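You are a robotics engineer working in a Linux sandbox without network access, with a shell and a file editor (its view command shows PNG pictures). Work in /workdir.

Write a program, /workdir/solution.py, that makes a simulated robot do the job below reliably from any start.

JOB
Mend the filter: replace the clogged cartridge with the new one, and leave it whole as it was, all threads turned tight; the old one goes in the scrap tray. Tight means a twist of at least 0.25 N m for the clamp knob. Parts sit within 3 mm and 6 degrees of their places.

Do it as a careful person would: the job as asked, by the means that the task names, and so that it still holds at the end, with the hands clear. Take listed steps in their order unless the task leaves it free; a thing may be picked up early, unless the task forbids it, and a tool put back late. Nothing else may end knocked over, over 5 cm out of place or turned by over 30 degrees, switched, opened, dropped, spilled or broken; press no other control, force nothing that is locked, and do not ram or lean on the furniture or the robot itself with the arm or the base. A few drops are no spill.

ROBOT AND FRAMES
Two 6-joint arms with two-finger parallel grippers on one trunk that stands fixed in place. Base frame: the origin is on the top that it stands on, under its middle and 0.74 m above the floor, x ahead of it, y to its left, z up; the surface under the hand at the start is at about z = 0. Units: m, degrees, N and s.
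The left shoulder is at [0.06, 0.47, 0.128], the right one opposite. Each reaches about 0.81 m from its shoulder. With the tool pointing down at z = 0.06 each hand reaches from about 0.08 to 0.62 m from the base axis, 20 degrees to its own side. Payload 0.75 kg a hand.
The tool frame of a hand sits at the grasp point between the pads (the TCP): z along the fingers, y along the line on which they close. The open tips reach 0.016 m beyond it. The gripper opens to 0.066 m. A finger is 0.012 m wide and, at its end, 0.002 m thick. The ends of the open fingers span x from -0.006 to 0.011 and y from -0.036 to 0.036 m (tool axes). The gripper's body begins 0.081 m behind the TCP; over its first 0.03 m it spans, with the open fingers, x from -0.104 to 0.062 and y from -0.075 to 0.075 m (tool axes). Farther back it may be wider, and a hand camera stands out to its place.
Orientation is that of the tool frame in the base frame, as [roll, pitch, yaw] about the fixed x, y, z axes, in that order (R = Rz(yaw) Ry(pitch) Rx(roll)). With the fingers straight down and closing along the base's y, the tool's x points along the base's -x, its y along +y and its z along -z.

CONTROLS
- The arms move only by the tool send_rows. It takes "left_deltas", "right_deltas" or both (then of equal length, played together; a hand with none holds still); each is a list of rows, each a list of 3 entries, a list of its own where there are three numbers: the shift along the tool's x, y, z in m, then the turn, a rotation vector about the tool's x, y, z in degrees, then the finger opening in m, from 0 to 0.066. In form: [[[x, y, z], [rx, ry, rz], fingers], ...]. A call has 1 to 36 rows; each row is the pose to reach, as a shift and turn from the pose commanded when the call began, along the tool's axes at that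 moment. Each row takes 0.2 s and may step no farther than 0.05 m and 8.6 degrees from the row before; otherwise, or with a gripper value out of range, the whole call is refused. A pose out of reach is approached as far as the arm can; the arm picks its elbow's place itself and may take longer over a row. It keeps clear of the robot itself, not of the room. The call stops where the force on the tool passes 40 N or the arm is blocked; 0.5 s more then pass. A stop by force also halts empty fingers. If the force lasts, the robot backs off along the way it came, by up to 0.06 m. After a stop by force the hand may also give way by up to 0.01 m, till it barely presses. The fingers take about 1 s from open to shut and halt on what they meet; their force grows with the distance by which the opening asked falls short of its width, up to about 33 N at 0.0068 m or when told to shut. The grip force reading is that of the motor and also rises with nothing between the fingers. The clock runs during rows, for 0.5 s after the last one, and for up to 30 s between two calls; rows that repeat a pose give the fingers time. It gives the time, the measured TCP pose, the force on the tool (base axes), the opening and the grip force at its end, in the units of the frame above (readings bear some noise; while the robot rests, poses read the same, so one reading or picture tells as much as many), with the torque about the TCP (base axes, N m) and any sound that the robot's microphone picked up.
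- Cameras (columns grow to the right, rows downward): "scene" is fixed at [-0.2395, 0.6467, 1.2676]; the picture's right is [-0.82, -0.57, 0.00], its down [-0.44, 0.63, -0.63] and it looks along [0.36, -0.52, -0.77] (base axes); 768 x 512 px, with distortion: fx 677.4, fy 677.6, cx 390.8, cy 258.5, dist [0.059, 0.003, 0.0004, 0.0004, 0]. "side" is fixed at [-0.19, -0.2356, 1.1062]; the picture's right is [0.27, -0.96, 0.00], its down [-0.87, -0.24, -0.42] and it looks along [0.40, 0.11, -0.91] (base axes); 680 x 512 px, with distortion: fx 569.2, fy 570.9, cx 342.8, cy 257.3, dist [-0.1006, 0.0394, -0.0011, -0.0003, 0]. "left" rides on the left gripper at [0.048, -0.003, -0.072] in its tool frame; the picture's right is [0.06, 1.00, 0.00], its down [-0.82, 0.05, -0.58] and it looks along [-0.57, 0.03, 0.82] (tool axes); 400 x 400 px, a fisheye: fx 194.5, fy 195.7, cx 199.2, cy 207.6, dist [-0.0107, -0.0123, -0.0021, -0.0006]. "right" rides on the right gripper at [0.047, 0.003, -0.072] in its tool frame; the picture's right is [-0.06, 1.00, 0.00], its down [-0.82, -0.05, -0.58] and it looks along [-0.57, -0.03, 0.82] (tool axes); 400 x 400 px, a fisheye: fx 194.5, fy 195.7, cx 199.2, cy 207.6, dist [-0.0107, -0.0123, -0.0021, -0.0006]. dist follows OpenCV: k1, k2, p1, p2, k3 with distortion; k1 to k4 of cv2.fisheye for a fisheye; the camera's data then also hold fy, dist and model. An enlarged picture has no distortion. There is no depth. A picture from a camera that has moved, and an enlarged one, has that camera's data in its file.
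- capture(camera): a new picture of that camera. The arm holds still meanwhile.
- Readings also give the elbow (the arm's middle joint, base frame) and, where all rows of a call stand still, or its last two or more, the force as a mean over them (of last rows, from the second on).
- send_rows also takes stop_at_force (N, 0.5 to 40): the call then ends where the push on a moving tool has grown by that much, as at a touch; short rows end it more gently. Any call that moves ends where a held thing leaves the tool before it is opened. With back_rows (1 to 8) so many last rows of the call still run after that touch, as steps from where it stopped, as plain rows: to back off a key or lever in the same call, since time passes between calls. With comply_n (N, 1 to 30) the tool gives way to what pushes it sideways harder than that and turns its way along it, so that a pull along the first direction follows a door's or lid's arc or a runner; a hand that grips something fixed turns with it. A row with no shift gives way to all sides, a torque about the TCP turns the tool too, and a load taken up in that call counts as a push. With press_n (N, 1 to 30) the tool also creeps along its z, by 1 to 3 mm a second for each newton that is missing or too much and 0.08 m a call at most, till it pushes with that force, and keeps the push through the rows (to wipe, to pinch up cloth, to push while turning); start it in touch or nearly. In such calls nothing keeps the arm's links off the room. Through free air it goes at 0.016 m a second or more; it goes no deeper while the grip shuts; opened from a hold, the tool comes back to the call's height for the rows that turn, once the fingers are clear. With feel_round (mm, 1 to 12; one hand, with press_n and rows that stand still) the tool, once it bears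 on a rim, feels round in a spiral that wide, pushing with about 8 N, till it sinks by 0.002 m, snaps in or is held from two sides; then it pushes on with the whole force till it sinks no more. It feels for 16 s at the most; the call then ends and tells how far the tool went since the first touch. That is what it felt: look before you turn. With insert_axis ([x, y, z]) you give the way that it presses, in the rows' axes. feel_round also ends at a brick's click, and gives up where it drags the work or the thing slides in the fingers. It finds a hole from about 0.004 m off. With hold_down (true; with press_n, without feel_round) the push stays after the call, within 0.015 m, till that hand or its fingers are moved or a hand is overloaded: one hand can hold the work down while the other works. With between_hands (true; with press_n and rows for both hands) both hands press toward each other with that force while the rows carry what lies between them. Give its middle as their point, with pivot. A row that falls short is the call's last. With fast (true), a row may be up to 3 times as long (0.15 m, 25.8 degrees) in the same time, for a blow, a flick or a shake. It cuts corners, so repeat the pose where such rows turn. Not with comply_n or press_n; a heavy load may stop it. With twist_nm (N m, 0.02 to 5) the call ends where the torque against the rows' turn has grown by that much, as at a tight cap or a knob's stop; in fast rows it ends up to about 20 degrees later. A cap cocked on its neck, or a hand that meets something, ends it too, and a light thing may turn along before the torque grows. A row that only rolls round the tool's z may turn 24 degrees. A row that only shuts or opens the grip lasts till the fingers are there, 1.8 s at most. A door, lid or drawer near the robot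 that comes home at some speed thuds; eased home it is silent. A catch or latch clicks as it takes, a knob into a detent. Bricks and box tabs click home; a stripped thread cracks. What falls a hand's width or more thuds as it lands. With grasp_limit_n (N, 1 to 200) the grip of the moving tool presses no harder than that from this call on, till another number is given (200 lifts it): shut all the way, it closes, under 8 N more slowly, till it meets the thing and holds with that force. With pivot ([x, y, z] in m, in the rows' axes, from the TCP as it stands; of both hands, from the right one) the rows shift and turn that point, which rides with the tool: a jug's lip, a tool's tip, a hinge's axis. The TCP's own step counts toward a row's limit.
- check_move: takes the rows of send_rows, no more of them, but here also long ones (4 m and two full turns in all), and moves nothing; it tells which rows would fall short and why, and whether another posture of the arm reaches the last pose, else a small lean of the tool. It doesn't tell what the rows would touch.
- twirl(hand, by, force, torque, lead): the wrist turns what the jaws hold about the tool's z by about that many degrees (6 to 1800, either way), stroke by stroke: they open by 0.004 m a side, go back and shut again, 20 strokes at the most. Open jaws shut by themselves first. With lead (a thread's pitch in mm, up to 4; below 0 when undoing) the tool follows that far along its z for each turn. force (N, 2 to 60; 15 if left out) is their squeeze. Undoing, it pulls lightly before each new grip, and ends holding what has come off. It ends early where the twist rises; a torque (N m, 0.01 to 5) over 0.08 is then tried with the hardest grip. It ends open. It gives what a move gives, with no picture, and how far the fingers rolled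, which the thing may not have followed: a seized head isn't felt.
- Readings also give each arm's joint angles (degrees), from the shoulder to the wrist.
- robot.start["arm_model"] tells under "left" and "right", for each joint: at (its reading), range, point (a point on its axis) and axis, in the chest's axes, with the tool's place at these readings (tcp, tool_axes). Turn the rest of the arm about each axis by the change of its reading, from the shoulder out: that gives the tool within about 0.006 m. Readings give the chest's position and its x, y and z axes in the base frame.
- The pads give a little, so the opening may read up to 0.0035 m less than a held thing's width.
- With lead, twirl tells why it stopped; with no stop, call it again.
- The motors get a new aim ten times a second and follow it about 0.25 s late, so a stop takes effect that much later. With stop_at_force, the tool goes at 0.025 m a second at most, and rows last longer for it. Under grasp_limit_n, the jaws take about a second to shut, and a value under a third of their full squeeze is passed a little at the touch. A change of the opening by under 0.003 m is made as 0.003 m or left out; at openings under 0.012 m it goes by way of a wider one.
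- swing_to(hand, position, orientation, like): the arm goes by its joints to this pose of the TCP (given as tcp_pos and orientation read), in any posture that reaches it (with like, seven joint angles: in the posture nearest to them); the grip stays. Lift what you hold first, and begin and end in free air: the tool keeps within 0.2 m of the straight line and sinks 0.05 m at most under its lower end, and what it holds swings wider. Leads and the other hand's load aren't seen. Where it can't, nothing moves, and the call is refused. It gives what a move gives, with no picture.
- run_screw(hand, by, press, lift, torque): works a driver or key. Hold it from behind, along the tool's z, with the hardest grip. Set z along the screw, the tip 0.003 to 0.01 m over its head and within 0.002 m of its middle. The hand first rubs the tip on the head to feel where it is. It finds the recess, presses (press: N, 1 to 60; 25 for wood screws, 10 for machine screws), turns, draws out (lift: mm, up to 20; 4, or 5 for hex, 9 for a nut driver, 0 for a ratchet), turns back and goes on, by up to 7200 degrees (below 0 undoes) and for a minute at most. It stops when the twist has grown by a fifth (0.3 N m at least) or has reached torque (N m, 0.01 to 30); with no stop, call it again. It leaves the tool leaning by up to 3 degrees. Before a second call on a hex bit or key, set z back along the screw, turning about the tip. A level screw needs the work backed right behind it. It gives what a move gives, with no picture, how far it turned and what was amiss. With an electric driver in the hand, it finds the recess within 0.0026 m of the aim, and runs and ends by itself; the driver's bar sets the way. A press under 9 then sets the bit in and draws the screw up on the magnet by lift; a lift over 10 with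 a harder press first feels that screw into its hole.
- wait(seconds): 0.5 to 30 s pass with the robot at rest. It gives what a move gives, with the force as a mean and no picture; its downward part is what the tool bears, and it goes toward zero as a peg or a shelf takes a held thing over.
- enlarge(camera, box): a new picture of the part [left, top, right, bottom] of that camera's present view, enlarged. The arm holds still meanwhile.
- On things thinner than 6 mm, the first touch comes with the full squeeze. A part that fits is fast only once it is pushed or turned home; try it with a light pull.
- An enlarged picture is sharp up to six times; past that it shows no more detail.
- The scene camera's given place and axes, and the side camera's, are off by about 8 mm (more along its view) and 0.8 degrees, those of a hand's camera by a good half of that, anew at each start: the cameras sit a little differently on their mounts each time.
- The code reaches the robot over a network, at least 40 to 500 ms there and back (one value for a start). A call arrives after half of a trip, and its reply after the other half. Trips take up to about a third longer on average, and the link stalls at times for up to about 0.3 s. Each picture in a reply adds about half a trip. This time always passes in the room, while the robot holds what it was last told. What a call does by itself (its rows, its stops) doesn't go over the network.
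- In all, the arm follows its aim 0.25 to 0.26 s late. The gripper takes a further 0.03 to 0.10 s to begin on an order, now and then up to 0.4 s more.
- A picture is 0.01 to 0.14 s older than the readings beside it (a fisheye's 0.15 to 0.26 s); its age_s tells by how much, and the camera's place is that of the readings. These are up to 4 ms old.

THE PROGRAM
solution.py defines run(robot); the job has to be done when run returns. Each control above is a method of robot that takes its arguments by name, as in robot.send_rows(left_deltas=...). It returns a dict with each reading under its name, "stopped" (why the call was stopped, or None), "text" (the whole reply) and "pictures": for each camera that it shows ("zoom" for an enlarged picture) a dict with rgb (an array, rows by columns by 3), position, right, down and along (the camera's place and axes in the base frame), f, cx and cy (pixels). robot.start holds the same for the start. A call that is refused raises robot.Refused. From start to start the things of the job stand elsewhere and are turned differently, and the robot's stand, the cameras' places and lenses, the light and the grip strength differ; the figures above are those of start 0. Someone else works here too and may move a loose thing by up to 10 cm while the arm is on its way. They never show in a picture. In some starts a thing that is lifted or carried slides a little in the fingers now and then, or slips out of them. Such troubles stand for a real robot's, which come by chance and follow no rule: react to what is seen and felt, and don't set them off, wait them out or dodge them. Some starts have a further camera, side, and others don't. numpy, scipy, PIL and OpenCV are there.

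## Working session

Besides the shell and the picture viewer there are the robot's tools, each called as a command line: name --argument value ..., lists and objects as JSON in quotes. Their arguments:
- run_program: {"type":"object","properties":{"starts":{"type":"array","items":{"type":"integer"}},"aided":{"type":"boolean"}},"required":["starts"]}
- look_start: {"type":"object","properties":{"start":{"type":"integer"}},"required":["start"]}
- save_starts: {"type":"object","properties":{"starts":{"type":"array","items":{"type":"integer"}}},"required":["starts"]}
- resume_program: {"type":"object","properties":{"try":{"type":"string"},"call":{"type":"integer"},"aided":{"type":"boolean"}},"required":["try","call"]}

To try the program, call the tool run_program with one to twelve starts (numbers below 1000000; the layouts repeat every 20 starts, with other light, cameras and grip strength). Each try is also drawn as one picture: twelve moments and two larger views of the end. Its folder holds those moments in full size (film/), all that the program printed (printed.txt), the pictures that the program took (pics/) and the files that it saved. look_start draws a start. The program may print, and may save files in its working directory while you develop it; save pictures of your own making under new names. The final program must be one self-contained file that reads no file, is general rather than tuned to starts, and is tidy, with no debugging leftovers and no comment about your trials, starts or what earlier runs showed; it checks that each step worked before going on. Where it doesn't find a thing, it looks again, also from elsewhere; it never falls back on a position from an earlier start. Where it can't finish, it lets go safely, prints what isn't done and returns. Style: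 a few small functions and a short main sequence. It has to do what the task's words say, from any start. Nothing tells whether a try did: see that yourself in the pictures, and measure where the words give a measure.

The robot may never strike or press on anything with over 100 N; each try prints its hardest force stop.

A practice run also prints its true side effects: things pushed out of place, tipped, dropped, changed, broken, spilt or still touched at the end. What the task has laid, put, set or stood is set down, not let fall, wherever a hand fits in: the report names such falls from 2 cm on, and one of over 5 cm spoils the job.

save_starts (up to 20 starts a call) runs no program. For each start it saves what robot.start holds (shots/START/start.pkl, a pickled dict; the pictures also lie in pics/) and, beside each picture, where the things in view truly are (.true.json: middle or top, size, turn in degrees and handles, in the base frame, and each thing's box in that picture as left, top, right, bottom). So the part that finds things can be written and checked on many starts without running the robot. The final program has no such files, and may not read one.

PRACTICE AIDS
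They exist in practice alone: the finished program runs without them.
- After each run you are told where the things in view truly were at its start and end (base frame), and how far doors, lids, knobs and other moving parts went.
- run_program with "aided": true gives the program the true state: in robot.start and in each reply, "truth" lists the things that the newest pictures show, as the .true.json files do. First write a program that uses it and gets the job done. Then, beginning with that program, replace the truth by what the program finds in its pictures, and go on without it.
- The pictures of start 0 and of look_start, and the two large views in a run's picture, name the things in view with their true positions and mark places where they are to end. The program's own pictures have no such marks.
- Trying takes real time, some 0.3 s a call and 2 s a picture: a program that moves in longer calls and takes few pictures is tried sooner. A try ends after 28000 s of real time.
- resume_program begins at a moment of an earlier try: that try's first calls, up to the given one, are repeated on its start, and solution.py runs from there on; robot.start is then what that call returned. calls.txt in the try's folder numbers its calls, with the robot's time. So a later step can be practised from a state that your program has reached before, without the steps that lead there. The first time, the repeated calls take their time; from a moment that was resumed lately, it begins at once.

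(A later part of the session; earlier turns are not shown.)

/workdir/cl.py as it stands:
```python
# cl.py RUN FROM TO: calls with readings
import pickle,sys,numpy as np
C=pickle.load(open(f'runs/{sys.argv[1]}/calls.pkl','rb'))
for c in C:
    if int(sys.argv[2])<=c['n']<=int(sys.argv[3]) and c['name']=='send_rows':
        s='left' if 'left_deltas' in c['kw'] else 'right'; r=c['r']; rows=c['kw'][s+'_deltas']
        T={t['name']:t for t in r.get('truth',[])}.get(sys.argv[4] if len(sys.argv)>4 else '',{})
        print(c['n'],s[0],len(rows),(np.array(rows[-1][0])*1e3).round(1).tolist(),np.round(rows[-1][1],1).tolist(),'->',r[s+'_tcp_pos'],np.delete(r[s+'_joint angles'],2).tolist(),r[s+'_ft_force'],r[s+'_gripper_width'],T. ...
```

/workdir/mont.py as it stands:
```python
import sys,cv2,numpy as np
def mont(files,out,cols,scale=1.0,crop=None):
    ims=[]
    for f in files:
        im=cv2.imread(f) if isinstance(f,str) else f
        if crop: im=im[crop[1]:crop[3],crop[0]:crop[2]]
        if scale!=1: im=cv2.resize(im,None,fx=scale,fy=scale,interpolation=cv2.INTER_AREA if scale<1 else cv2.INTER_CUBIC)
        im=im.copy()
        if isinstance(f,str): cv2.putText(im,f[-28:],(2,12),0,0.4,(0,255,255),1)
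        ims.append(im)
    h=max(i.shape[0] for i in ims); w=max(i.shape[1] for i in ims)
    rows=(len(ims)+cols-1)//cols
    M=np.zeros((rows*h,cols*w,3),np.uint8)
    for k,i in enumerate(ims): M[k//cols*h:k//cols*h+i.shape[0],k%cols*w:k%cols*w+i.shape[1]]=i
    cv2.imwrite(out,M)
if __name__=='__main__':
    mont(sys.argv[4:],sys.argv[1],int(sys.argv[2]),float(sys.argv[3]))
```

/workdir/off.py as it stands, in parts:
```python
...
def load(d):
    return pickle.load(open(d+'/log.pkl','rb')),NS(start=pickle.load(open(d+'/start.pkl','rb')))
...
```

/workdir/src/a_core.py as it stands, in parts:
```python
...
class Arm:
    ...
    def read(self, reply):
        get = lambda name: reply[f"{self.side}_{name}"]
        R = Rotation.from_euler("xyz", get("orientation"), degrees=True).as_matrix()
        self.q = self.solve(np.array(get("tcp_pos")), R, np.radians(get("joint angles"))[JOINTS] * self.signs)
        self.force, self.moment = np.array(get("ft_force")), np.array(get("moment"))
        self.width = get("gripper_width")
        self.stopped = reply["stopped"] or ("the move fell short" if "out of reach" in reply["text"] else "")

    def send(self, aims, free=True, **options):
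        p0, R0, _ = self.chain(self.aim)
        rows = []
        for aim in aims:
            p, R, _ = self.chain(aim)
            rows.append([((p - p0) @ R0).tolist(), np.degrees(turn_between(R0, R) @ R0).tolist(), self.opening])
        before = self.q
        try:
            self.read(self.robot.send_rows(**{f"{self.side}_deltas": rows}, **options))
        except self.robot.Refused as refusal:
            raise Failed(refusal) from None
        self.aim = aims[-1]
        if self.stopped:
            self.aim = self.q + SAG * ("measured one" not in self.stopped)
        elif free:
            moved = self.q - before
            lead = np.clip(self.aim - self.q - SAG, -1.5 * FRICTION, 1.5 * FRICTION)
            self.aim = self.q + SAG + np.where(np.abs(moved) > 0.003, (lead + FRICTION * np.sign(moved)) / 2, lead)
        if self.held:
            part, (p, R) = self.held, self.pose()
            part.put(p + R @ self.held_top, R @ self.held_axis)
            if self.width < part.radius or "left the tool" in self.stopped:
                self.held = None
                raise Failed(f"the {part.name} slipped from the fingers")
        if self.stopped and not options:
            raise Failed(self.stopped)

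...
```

run_program --starts '[7,8,15,16,18,20,21,22,23,24,33,39]' --aided true

```text
start 7: the program ran to its end; ended at 878 s after 563 calls; force stops 0; side effects: none; picture: runs/023_start7/film.png
truly, at the start (base frame, m): new cartridge middle [0.178, -0.004, 0.036], turned -76.0 degrees; strainer hood middle [0.185, 0.15, 0.092], turned -90.0 degrees; filter bowl middle [0.185, 0.15, 0.082], turned -90.0 degrees; clamp knob middle [0.185, 0.15, 0.144], turned -90.0 degrees; clogged cartridge middle [0.185, 0.15, 0.066], turned -90.0 degrees; scrap tray top [0.195, -0.185, 0.004], turned -90.0 degrees; leaflet middle [0.407, 0.163, 0.133], turned -80.0 degrees; scrap tray middle [0.195, -0.185, 0.018], turned -90.0 degrees
truly, at the end (base frame, m): new cartridge middle [0.186, 0.149, 0.066], turned -69.0 degrees; strainer hood middle [0.185, 0.15, 0.092], turned -88.0 degrees; filter bowl middle [0.185, 0.149, 0.082], turned 79.0 degrees; clamp knob middle [0.185, 0.15, 0.144], turned 154.0 degrees; clogged cartridge middle [0.195, -0.182, 0.04], turned -90.0 degrees; scrap tray top [0.195, -0.185, 0.004], turned -90.0 degrees; leaflet middle [0.409, 0.146, 0.133], turned -82.0 degrees; scrap tray middle [0.195, -0.185, 0.018], turned -90.0 degrees
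304 put_on bowl MISHAP the bowl is not where it was

start 8: the program ran to its end; ended at 977 s after 570 calls; force stops 0; side effects: none; picture: runs/023_start8/film.png
truly, at the start (base frame, m): new cartridge middle [0.13, -0.026, 0.036], turned 33.0 degrees; strainer hood middle [0.335, 0.1, 0.092], turned -90.0 degrees; spacer ring middle [0.335, 0.1, 0.115], turned -90.0 degrees; filter bowl middle [0.335, 0.1, 0.082], turned -90.0 degrees; clamp knob middle [0.335, 0.1, 0.144], turned -90.0 degrees; clogged cartridge middle [0.335, 0.1, 0.066], turned -90.0 degrees; scrap tray top [0.345, -0.235, 0.004], turned -90.0 degrees; scrap tray middle [0.345, -0.235, 0.018], turned -90.0 degrees; leaflet middle [0.621, 0.047, 0.133], turned -96.0 degrees
truly, at the end (base frame, m): new cartridge middle [0.336, 0.1, 0.066], turned 59.0 degrees; strainer hood middle [0.335, 0.1, 0.092], turned -92.0 degrees; spacer ring middle [0.336, 0.099, 0.115], turned -92.0 degrees; filter bowl middle [0.336, 0.1, 0.082], turned -89.0 degrees; clamp knob middle [0.335, 0.1, 0.144], turned -113.0 degrees; clogged cartridge middle [0.345, -0.236, 0.04], turned -173.0 degrees; scrap tray top [0.345, -0.235, 0.004], turned -90.0 degrees; scrap tray middle [0.345, -0.235, 0.018], turned -90.0 degrees
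236 put_on new cartridge MISHAP the new cartridge is not where it was

start 15: the program ran to its end; ended at 830 s after 544 calls; force stops 0; side effects: none; picture: runs/023_start15/film.png
truly, at the start (base frame, m): new cartridge middle [0.174, 0.036, 0.036], turned 171.0 degrees; strainer hood middle [0.285, 0.15, 0.092], turned -90.0 degrees; filter bowl middle [0.285, 0.15, 0.082], turned -90.0 degrees; clamp knob middle [0.285, 0.15, 0.144], turned -90.0 degrees; clogged cartridge middle [0.285, 0.15, 0.066], turned -90.0 degrees; scrap tray top [0.295, -0.185, 0.004], turned -90.0 degrees; leaflet middle [0.536, 0.151, 0.133], turned -75.0 degrees; scrap tray middle [0.295, -0.185, 0.018], turned -90.0 degrees
truly, at the end (base frame, m): new cartridge middle [0.285, 0.15, 0.066], turned -168.0 degrees; strainer hood middle [0.284, 0.15, 0.092], turned -135.0 degrees; filter bowl middle [0.285, 0.15, 0.082], turned -89.0 degrees; clamp knob middle [0.285, 0.15, 0.144], turned 127.0 degrees; clogged cartridge middle [0.299, -0.184, 0.04], turned -147.0 degrees; scrap tray top [0.295, -0.185, 0.004], turned -90.0 degrees; scrap tray middle [0.295, -0.185, 0.018], turned -90.0 degrees

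start 16: the program ran to its end; ended at 772 s after 529 calls; force stops 0; side effects: none; picture: runs/023_start16/film.png
truly, at the start (base frame, m): new cartridge middle [0.153, 0.025, 0.036], turned 100.0 degrees; strainer hood middle [0.185, 0.15, 0.092], turned -90.0 degrees; spacer ring middle [0.185, 0.15, 0.115], turned -90.0 degrees; filter bowl middle [0.185, 0.15, 0.082], turned -90.0 degrees; clamp knob middle [0.185, 0.15, 0.144], turned -90.0 degrees; clogged cartridge middle [0.185, 0.15, 0.066], turned -90.0 degrees; scrap tray top [0.195, -0.185, 0.004], turned -90.0 degrees; leaflet middle [0.494, 0.282, 0.133], turned -92.0 degrees; scrap tray middle [0.195, -0.185, 0.018], turned -90.0 degrees
truly, at the end (base frame, m): new cartridge middle [0.184, 0.149, 0.066], turned 109.0 degrees; strainer hood middle [0.185, 0.149, 0.092], turned -29.0 degrees; spacer ring middle [0.185, 0.149, 0.115], turned -30.0 degrees; filter bowl middle [0.185, 0.149, 0.082], turned -90.0 degrees; clamp knob middle [0.185, 0.15, 0.144], turned -79.0 degrees; clogged cartridge middle [0.196, -0.186, 0.04], turned -92.0 degrees; scrap tray top [0.195, -0.185, 0.004], turned -90.0 degrees; leaflet middle [0.494, 0.282, 0.133], turned -92.0 degrees; scrap tray middle [0.195, -0.185, 0.018], turned -90.0 degrees

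start 18: the program ran to its end; ended at 1003 s after 527 calls; force stops 0; side effects: none; picture: runs/023_start18/film.png
truly, at the start (base frame, m): new cartridge middle [0.16, 0.043, 0.036], turned 124.0 degrees; strainer hood middle [0.185, 0.15, 0.092], turned -90.0 degrees; filter bowl middle [0.185, 0.15, 0.082], turned -90.0 degrees; clamp knob middle [0.185, 0.15, 0.144], turned -90.0 degrees; clogged cartridge middle [0.185, 0.15, 0.066], turned -90.0 degrees; scrap tray top [0.195, -0.185, 0.004], turned -90.0 degrees; leaflet middle [0.39, 0.269, 0.133], turned -99.0 degrees; scrap tray middle [0.195, -0.185, 0.018], turned -90.0 degrees
truly, at the end (base frame, m): new cartridge middle [0.185, 0.15, 0.066], turned 132.0 degrees; strainer hood middle [0.186, 0.149, 0.092], turned -58.0 degrees; filter bowl middle [0.184, 0.15, 0.082], turned -90.0 degrees; clamp knob middle [0.185, 0.15, 0.144], turned 142.0 degrees; clogged cartridge middle [0.194, -0.19, 0.04], turned -92.0 degrees; scrap tray top [0.195, -0.185, 0.004], turned -90.0 degrees; leaflet middle [0.39, 0.269, 0.133], turned -99.0 degrees; scrap tray middle [0.195, -0.185, 0.018], turned -90.0 degrees

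start 20: the program ran to its end; ended at 879 s after 540 calls; force stops 0; side effects: none; picture: runs/023_start20/film.png
truly, at the start (base frame, m): new cartridge middle [0.152, 0.015, 0.036], turned -60.0 degrees; strainer hood middle [0.185, 0.15, 0.092], turned -90.0 degrees; spacer ring middle [0.185, 0.15, 0.115], turned -90.0 degrees; filter bowl middle [0.185, 0.15, 0.082], turned -90.0 degrees; clamp knob middle [0.185, 0.15, 0.144], turned -90.0 degrees; clogged cartridge middle [0.185, 0.15, 0.066], turned -90.0 degrees; scrap tray top [0.131, -0.143, 0.004], turned -175.0 degrees; leaflet middle [0.492, 0.201, 0.133], turned -97.0 degrees
truly, at the end (base frame, m): new cartridge middle [0.185, 0.15, 0.066], turned -51.0 degrees; strainer hood middle [0.185, 0.15, 0.092], turned -77.0 degrees; spacer ring middle [0.185, 0.15, 0.115], turned -76.0 degrees; filter bowl middle [0.185, 0.15, 0.082], turned -91.0 degrees; clamp knob middle [0.185, 0.15, 0.144], turned 151.0 degrees; clogged cartridge middle [0.13, -0.141, 0.04], turned -49.0 degrees; scrap tray top [0.131, -0.143, 0.004], turned -175.0 degrees; leaflet middle [0.492, 0.201, 0.133], turned -97.0 degrees

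start 21: the program ran to its end; ended at 879 s after 525 calls; force stops 0; side effects: none; picture: runs/023_start21/film.png
truly, at the start (base frame, m): new cartridge middle [0.235, -0.041, 0.036], turned -127.0 degrees; strainer hood middle [0.185, 0.15, 0.092], turned -90.0 degrees; spacer ring middle [0.185, 0.15, 0.115], turned -90.0 degrees; filter bowl middle [0.185, 0.15, 0.082], turned -90.0 degrees; clamp knob middle [0.185, 0.15, 0.144], turned -90.0 degrees; clogged cartridge middle [0.185, 0.15, 0.066], turned -90.0 degrees; scrap tray top [0.195, -0.185, 0.004], turned -90.0 degrees; leaflet middle [0.463, 0.039, 0.133], turned -84.0 degrees; scrap tray middle [0.195, -0.185, 0.018], turned -90.0 degrees
truly, at the end (base frame, m): new cartridge middle [0.185, 0.15, 0.066], turned -123.0 degrees; strainer hood middle [0.185, 0.15, 0.092], turned -87.0 degrees; spacer ring middle [0.185, 0.15, 0.115], turned -88.0 degrees; filter bowl middle [0.185, 0.151, 0.082], turned -91.0 degrees; clamp knob middle [0.185, 0.15, 0.144], turned 108.0 degrees; clogged cartridge middle [0.199, -0.183, 0.04], turned -117.0 degrees; scrap tray top [0.195, -0.185, 0.004], turned -90.0 degrees; scrap tray middle [0.195, -0.185, 0.018], turned -90.0 degrees
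433 put_in_tray clogged cartridge MISHAP the clogged cartridge is not where it was

start 22: the program ran to its end; ended at 811 s after 547 calls; force stops 0; side effects: none; picture: runs/023_start22/film.png
truly, at the start (base frame, m): new cartridge middle [0.141, 0.125, 0.036], turned 161.0 degrees; strainer hood middle [0.285, 0.15, 0.092], turned -90.0 degrees; spacer ring middle [0.285, 0.15, 0.115], turned -90.0 degrees; filter bowl middle [0.285, 0.15, 0.082], turned -90.0 degrees; clamp knob middle [0.285, 0.15, 0.144], turned -90.0 degrees; clogged cartridge middle [0.285, 0.15, 0.066], turned -90.0 degrees; scrap tray top [0.295, -0.185, 0.004], turned -90.0 degrees; leaflet middle [0.49, 0.196, 0.133], turned -92.0 degrees; scrap tray middle [0.295, -0.185, 0.018], turned -90.0 degrees
truly, at the end (base frame, m): new cartridge middle [0.284, 0.15, 0.066], turned 179.0 degrees; strainer hood middle [0.285, 0.149, 0.092], turned -90.0 degrees; filter bowl middle [0.284, 0.15, 0.082], turned -90.0 degrees; clamp knob middle [0.285, 0.15, 0.144], turned 169.0 degrees; clogged cartridge middle [0.296, -0.184, 0.04], turned -136.0 degrees; scrap tray top [0.295, -0.185, 0.004], turned -90.0 degrees; leaflet middle [0.49, 0.196, 0.133], turned -92.0 degrees; scrap tray middle [0.295, -0.185, 0.018], turned -90.0 degrees
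365 put_on clamp knob MISHAP the clamp knob is not where it was

start 23: the program ran to its end; ended at 787 s after 561 calls; force stops 0; side effects: none; picture: runs/023_start23/film.png
truly, at the start (base frame, m): new cartridge middle [0.319, 0.017, 0.036], turned 128.0 degrees; strainer hood middle [0.285, 0.15, 0.092], turned -90.0 degrees; spacer ring middle [0.285, 0.15, 0.115], turned -90.0 degrees; filter bowl middle [0.285, 0.15, 0.082], turned -90.0 degrees; clamp knob middle [0.285, 0.15, 0.144], turned -90.0 degrees; clogged cartridge middle [0.285, 0.15, 0.066], turned -90.0 degrees; scrap tray top [0.218, -0.12, 0.004], turned 159.0 degrees; leaflet middle [0.478, 0.132, 0.133], turned -94.0 degrees; scrap tray middle [0.218, -0.12, 0.018], turned 159.0 degrees
truly, at the end (base frame, m): new cartridge middle [0.286, 0.15, 0.066], turned 135.0 degrees; strainer hood middle [0.286, 0.151, 0.092], turned -103.0 degrees; spacer ring middle [0.285, 0.151, 0.115], turned -103.0 degrees; filter bowl middle [0.286, 0.15, 0.082], turned -90.0 degrees; clamp knob middle [0.285, 0.15, 0.144], turned -85.0 degrees; clogged cartridge middle [0.22, -0.118, 0.04], turned -179.0 degrees; scrap tray top [0.218, -0.12, 0.004], turned 159.0 degrees

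start 24: the program ran to its end; ended at 796 s after 532 calls; force stops 0; side effects: none; picture: runs/023_start24/film.png
truly, at the start (base frame, m): new cartridge middle [0.152, 0.035, 0.036], turned -121.0 degrees; strainer hood middle [0.285, 0.15, 0.092], turned -90.0 degrees; spacer ring middle [0.285, 0.15, 0.115], turned -90.0 degrees; filter bowl middle [0.285, 0.15, 0.082], turned -90.0 degrees; clamp knob middle [0.285, 0.15, 0.144], turned -90.0 degrees; clogged cartridge middle [0.285, 0.15, 0.066], turned -90.0 degrees; scrap tray top [0.295, -0.185, 0.004], turned -90.0 degrees; leaflet middle [0.518, 0.197, 0.133], turned -100.0 degrees; scrap tray middle [0.295, -0.185, 0.018], turned -90.0 degrees
truly, at the end (base frame, m): new cartridge middle [0.285, 0.15, 0.066], turned -98.0 degrees; strainer hood middle [0.285, 0.15, 0.092], turned -90.0 degrees; spacer ring middle [0.285, 0.15, 0.115], turned -90.0 degrees; filter bowl middle [0.286, 0.15, 0.082], turned -90.0 degrees; clamp knob middle [0.285, 0.15, 0.144], turned -133.0 degrees; clogged cartridge middle [0.297, -0.184, 0.04], turned -18.0 degrees; scrap tray top [0.295, -0.185, 0.004], turned -90.0 degrees; leaflet middle [0.518, 0.197, 0.133], turned -100.0 degrees; scrap tray middle [0.295, -0.185, 0.018], turned -90.0 degrees

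start 33: the program ran to its end; ended at 971 s after 596 calls; force stops 0; side effects: none; picture: runs/023_start33/film.png
truly, at the start (base frame, m): new cartridge middle [0.153, 0.148, 0.036], turned -39.0 degrees; strainer hood middle [0.235, 0.1, 0.092], turned -90.0 degrees; filter bowl middle [0.235, 0.1, 0.082], turned -90.0 degrees; clamp knob middle [0.235, 0.1, 0.144], turned -90.0 degrees; clogged cartridge middle [0.235, 0.1, 0.066], turned -90.0 degrees; scrap tray top [0.182, -0.116, 0.004], turned -5.0 degrees; leaflet middle [0.534, 0.186, 0.133], turned -93.0 degrees
truly, at the end (base frame, m): new cartridge middle [0.235, 0.1, 0.066], turned 90.0 degrees; strainer hood middle [0.235, 0.1, 0.092], turned -76.0 degrees; filter bowl middle [0.234, 0.101, 0.082], turned -90.0 degrees; clamp knob middle [0.235, 0.1, 0.144], turned 155.0 degrees; clogged cartridge middle [0.18, -0.107, 0.023], turned -90.0 degrees; scrap tray top [0.182, -0.116, 0.004], turned -5.0 degrees; leaflet middle [0.534, 0.186, 0.133], turned -93.0 degrees
550 put_in_tray clogged cartridge MISHAP the clogged cartridge slipped from the fingers

start 39: the program ran to its end; ended at 906 s after 597 calls; force stops 0; side effects: none; picture: runs/023_start39/film.png
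truly, at the start (base frame, m): new cartridge middle [0.148, 0.027, 0.036], turned -74.0 degrees; strainer hood middle [0.115, -0.1, 0.092], turned 90.0 degrees; filter bowl middle [0.115, -0.1, 0.082], turned 90.0 degrees; clamp knob middle [0.115, -0.1, 0.144], turned 90.0 degrees; clogged cartridge middle [0.115, -0.1, 0.066], turned 90.0 degrees; scrap tray top [0.105, 0.235, 0.004], turned 90.0 degrees; scrap tray middle [0.105, 0.235, 0.018], turned 90.0 degrees
truly, at the end (base frame, m): new cartridge middle [0.115, -0.1, 0.066], turned -77.0 degrees; strainer hood middle [0.114, -0.101, 0.092], turned 70.0 degrees; filter bowl middle [0.116, -0.1, 0.082], turned 90.0 degrees; clamp knob middle [0.115, -0.1, 0.144], turned 66.0 degrees; clogged cartridge middle [0.103, 0.237, 0.04], turned 64.0 degrees; scrap tray top [0.105, 0.235, 0.004], turned 90.0 degrees; scrap tray middle [0.105, 0.235, 0.018], turned 90.0 degrees
283 put_on strainer hood MISHAP the strainer hood slipped from the fingers
```

```bash
cd /workdir && cp -r src old/src_023
cat > audit.py <<'E'
# things that moved although they were not the part being worked on; peak forces; final knob torque
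import pickle,glob,sys,numpy as np,re
for d in sorted(sum((glob.glob('runs/'+g) for g in sys.argv[1:]),[])):
    C=pickle.load(open(d+'/calls.pkl','rb')); last={}; out=[]; F=(0,0)
    for c in C:
        r=c['r']
        for s in ('left','right'):
            if s+'_deltas' in c['kw']: F=max(F,(round(abs(r[s+'_ft_force'][2])),c['n']))
        for t in r.get('truth',[]):
            if 'centre' not in t: continue
            n=t['name']; p=np.array(t['centre'])
            own=n.replace('filter ','') in c['tag'] or (n=='spacer ring' and 'hood' in c['tag'])
            if n in last and not own and np.linalg.norm(p-last[n])>.0025: out.append(f"{c['n']}:{n[:9]} {np.linalg.norm(p-last[n])*1e3:.0f}")
            last[n]=p
    T=open(d+'/trace.txt').read()
    tw=re.findall(r'twist (\S+) (\S+)',T)
    print(d[5:],'Fz',F,'tw',tw[-1:],'k',''.join(re.findall(r'slid \D+ (\d) ',T)),'unclear',len(re.findall('choose False',T)),out[:8])
E
python3 audit.py '023_*' '022_*'
```

```text
022_start1 Fz (16, 271) tw [('0.57', '0.14')] k 0000 unclear 0 []
022_start10 Fz (23, 135) tw [('0.66', '0.12')] k 0000 unclear 0 []
022_start11 Fz (19, 171) tw [('0.7', '0.15')] k 0000 unclear 0 []
022_start12 Fz (16, 232) tw [('0.57', '0.11')] k 0000 unclear 0 []
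022_start14 Fz (16, 203) tw [('0.8', '0.16')] k 0000 unclear 0 []
022_start2 Fz (21, 130) tw [('0.73', '0.14')] k 0000 unclear 0 []
022_start4 Fz (15, 532) tw [('0.65', '0.145')] k 0000 unclear 0 []
022_start5 Fz (17, 166) tw [('0.56', '0.095')] k 0000 unclear 0 []
022_start6 Fz (15, 160) tw [('0.61', '0.14')] k 0000 unclear 0 []
022_start7 Fz (23, 143) tw [('0.61', '0.125')] k 0000 unclear 0 []
022_start8 Fz (13, 360) tw [] k 0 unclear 0 []
022_start9 Fz (21, 187) tw [('0.68', '0.17')] k 0000 unclear 0 []
023_start15 Fz (17, 198) tw [('0.67', '0.14')] k 0000 unclear 0 []
023_start16 Fz (19, 209) tw [('0.62', '0.18')] k 0000 unclear 0 []
023_start18 Fz (24, 135) tw [('0.64', '0.12')] k 0000 unclear 0 []
023_start20 Fz (20, 175) tw [('0.65', '0.15')] k 0000 unclear 0 []
023_start21 Fz (20, 135) tw [('0.64', '0.15')] k 0000 unclear 0 ['450:leaflet 28']
023_start22 Fz (17, 143) tw [('0.64', '0.15')] k 0000 unclear 0 []
023_start23 Fz (16, 174) tw [('0.61', '0.13')] k 0000 unclear 0 []
023_start24 Fz (19, 163) tw [('0.57', '0.115')] k 0000 unclear 0 []
023_start33 Fz (21, 116) tw [('0.6', '0.16')] k 0001 unclear 1 []
023_start39 Fz (15, 141) tw [('0.73', '0.16')] k 00000 unclear 0 ['327:strainer  39', '328:strainer  141', '329:strainer  209', '330:strainer  7', '332:strainer  9', '333:strainer  6', '334:strainer  7', '335:strainer  8']
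023_start7 Fz (20, 131) tw [('0.61', '0.125')] k 0000 unclear 0 ['173:leaflet 9', '186:leaflet 23']
023_start8 Fz (16, 201) tw [('0.69', '0.13')] k 0000 unclear 0 []
```

```bash
cd /workdir && python3 cl.py 023_start7 171 174 leaflet | cut -c1-220; python3 cl.py 023_start7 184 187 leaflet | cut -c1-220;python3 cl.py 023_start21 448 452 leaflet | cut -c1-220; python3 -c "
import pickle,json
d=pickle.load(open('runs/023_start7/start.pkl','rb'))
print([t for t in d['truth'] if t['name']=='leaflet'])"; ls runs/023_start7/film
```

```text
171 l 2 [-0.1, 1.1, -2.7] [0.1, -0.0, 0.2] -> [0.1826, 0.141, 0.1085] [71.1, 1.6, 111.7, -3.1, 64.6, -0.5] [0.9, -0.7, -6.0] 0.044 [0.407, 0.163, 0.133] 0   
172 l 12 [-3.0, 5.3, -85.0] [-0.2, 0.0, -0.7] -> [0.1821, 0.1412, 0.1931] [71.1, -2.7, 100.0, -2.8, 80.6, -0.9] [0.7, 0.3, -6.6] 0.044 [0.407, 0.163, 0.133] 0   
173 l 15 [234.3, 341.8, -1.9] [-4.6, 5.0, -69.3] -> [0.4318, 0.4659, 0.1986] [2.3, 1.5, 93.9, -3.2, 83.1, -0.4] [-9.3, 0.0, -4.6] 0.044 [0.416, 0.166, 0.133] 0   
174 l 9 [9.1, -15.4, 141.0] [0.7, 1.0, 1.9] -> [0.4351, 0.4612, 0.0626] [2.6, 10.0, 110.2, -2.7, 58.4, -0.3] [0.6, 0.2, 3.1] 0.044 [0.416, 0.166, 0.133] 0   
184 l 4 [-2.7, 1.9, -40.2] [-0.2, 0.0, -0.2] -> [0.4354, 0.4626, 0.0998] [2.4, 5.7, 108.2, -2.6, 62.7, -0.2] [0.1, -0.5, -5.7] 0.0629 [0.416, 0.166, 0.133] 0   
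185 l 6 [-4.9, 2.7, -89.3] [0.3, 0.2, -0.1] -> [0.4352, 0.4611, 0.1919] [2.4, 1.2, 95.6, -2.1, 80.0, -0.5] [0.2, 0.7, -3.7] 0.0629 [0.416, 0.166, 0.133] 0   
186 l 15 [236.2, -340.2, -27.2] [4.8, -1.4, 69.1] -> [0.1804, 0.1421, 0.1909] [71.4, -3.0, 100.8, -2.8, 79.9, -0.5] [-2.2, 8.5, -4.8] 0.0629 [0.407, 0.145, 0.133] 0   
187 l 4 [4.0, 1.1, 56.9] [0.2, 1.1, -0.5] -> [0.1832, 0.1388, 0.1412] [71.2, -0.4, 107.4, -3.0, 70.5, -0.6] [-0.5, -1.6, 2.8] 0.0629 [0.407, 0.145, 0.133] 0   
448 l 4 [-4.5, -0.5, -51.9] [0.2, -1.8, 0.2] -> [0.5236, 0.3447, 0.0965] [15.1, 27.8, 75.6, 0.0, 77.8, 4.8] [0.2, -0.9, -6.1] 0.0372 [0.463, 0.039, 0.133] 0   
449 l 9 [0.9, -0.3, -125.4] [-0.1, 0.6, 0.5] -> [0.5228, 0.3456, 0.2333] [15.1, 26.4, 51.6, -0.1, 102.3, 4.8] [-14.2, 4.6, -6.9] 0.0372 [0.463, 0.039, 0.133] 0   
450 l 18 [310.3, -409.8, -3.0] [1.1, 1.5, 64.6] -> [0.1465, 0.0012, 0.2305] [79.4, 26.7, 51.6, 0.4, 103.1, 4.9] [-3.2, 14.6, -7.8] 0.0371 [0.454, 0.013, 0.133] 0   
451 l 9 [-1.4, 8.3, 135.5] [-0.4, 0.4, -1.0] -> [0.1494, -0.0006, 0.0987] [79.3, 27.3, 76.0, 0.0, 77.7, 4.8] [0.1, -1.5, 3.8] 0.0371 [0.454, 0.013, 0.133] 0   
[{'name': 'leaflet', 'centre': [0.407, 0.163, 0.133], 'size': [0.42, 0.193, 0.265], 'yaw': -80.0, 'tilt': 0, 'foot_top_z': [0.0, 0.265]}]
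00_0s.png
01_42s.png
02_76s.png
03_101s.png
04_146s.png
05_211s.png
06_296s.png
07_410s.png
08_563s.png
09_659s.png
10_776s.png
11_878s.png
```

View /workdir/runs/023_start7/film.png

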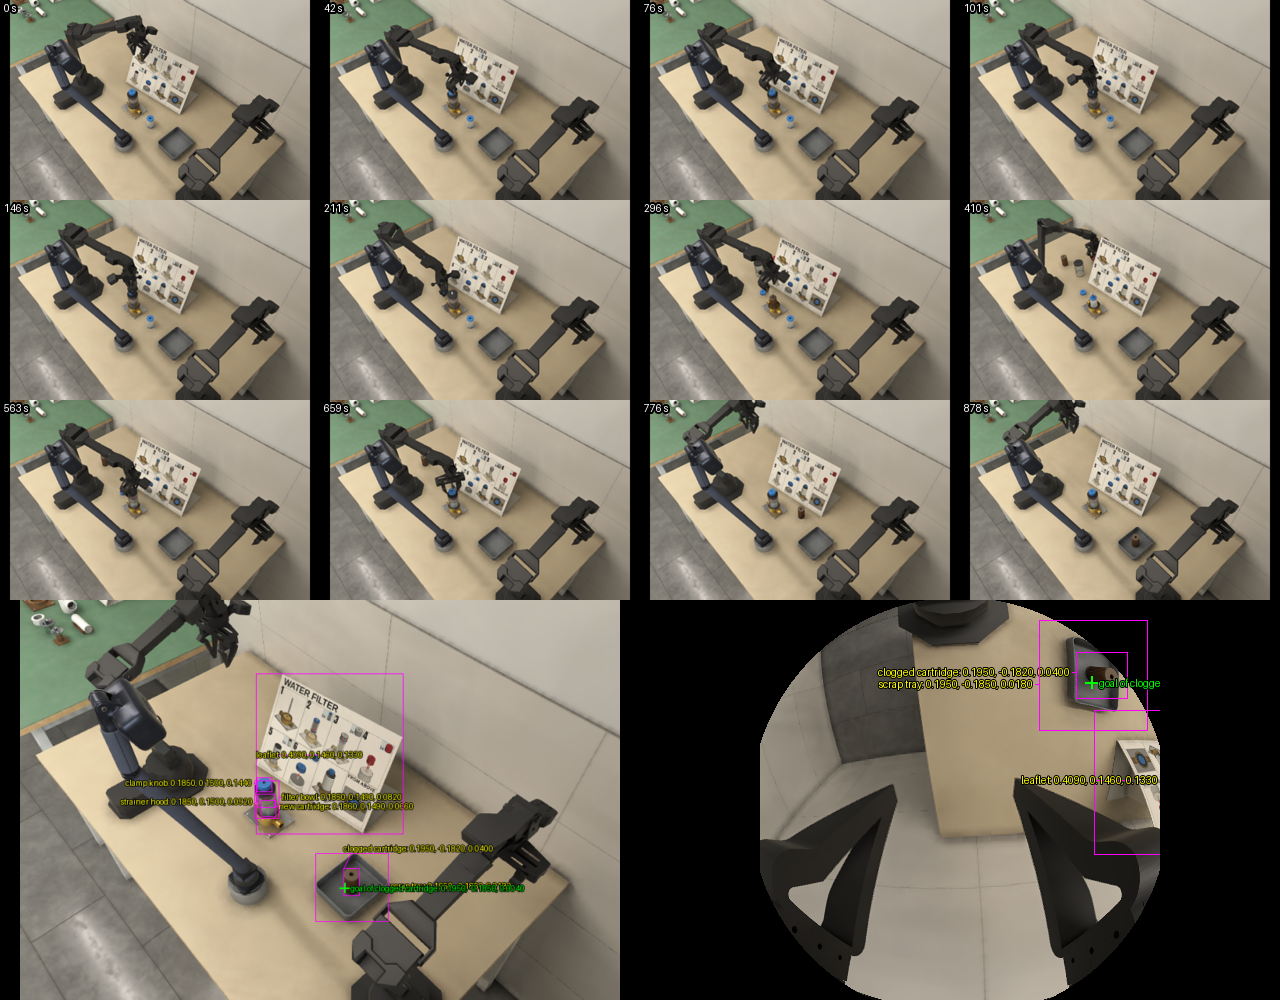

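```bash
cd /workdir && cat > maps.py <<'E'
import pickle,glob,sys,numpy as np,cv2,re
from scipy import ndimage
from mont import mont
ims=[]
for d in sorted(sum((glob.glob('runs/'+g) for g in sys.argv[1:]),[])):
    room=np.load(d+'/room.npy').astype(float); S=pickle.load(open(d+'/start.pkl','rb'))
    op=ndimage.distance_transform_edt(room>-.075)*.005-.075
    im=np.zeros(room.shape+(3,),np.uint8); im[room>0]=(120,120,120); im[(op>.1)&(room>0)]=(200,200,200); im[(op>.1)&(room<0)]=(60,60,60)
    px=lambda p:(int(p[1]/.005+160),int(p[0]/.005+160))
    T={t['name']:t for c in pickle.load(open(d+'/calls.pkl','rb'))[60::-1] for t in c['r'].get('truth',[])}
    t=T.get('leaflet')
    if t:
        a=np.radians(t['yaw']); u=np.array([np.cos(a),np.sin(a)]); v=u[::-1]*[-1,1]
        cv2.polylines(im,[np.array([px(t['centre'][:2]+u*i*.21+v*j*.097) for i,j in((1,1),(1,-1),(-1,-1),(-1,1))])],True,(0,0,255))
    P=[c['r'] for c in pickle.load(open(d+'/calls.pkl','rb')) if c['name']=='send_rows']
    for s in('left','right'):
        for a,b in zip(P,P[1:]):
            a,b=a[s+'_tcp_pos'],b[s+'_tcp_pos']
            if min(a[2],b[2])<.28: cv2.line(im,px(a),px(b),(255,100,0))
            if a[2]<.1: cv2.circle(im,px(a),3,(0,200,0),-1)
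    im=cv2.resize(im[110:300,60:][::-1,::-1].copy(),None,fx=1.5,fy=1.5,interpolation=0); cv2.putText(im,d[5:],(2,14),0,.5,(0,255,255)); ims.append(im)
while len(ims)%4: ims.append(ims[0]*0)
cv2.imwrite('v/a.png',np.vstack([np.hstack(ims[i:i+4]) for i in range(0,len(ims),4)]))
E
python3 maps.py '023_*'
```

```text
(no output)
```

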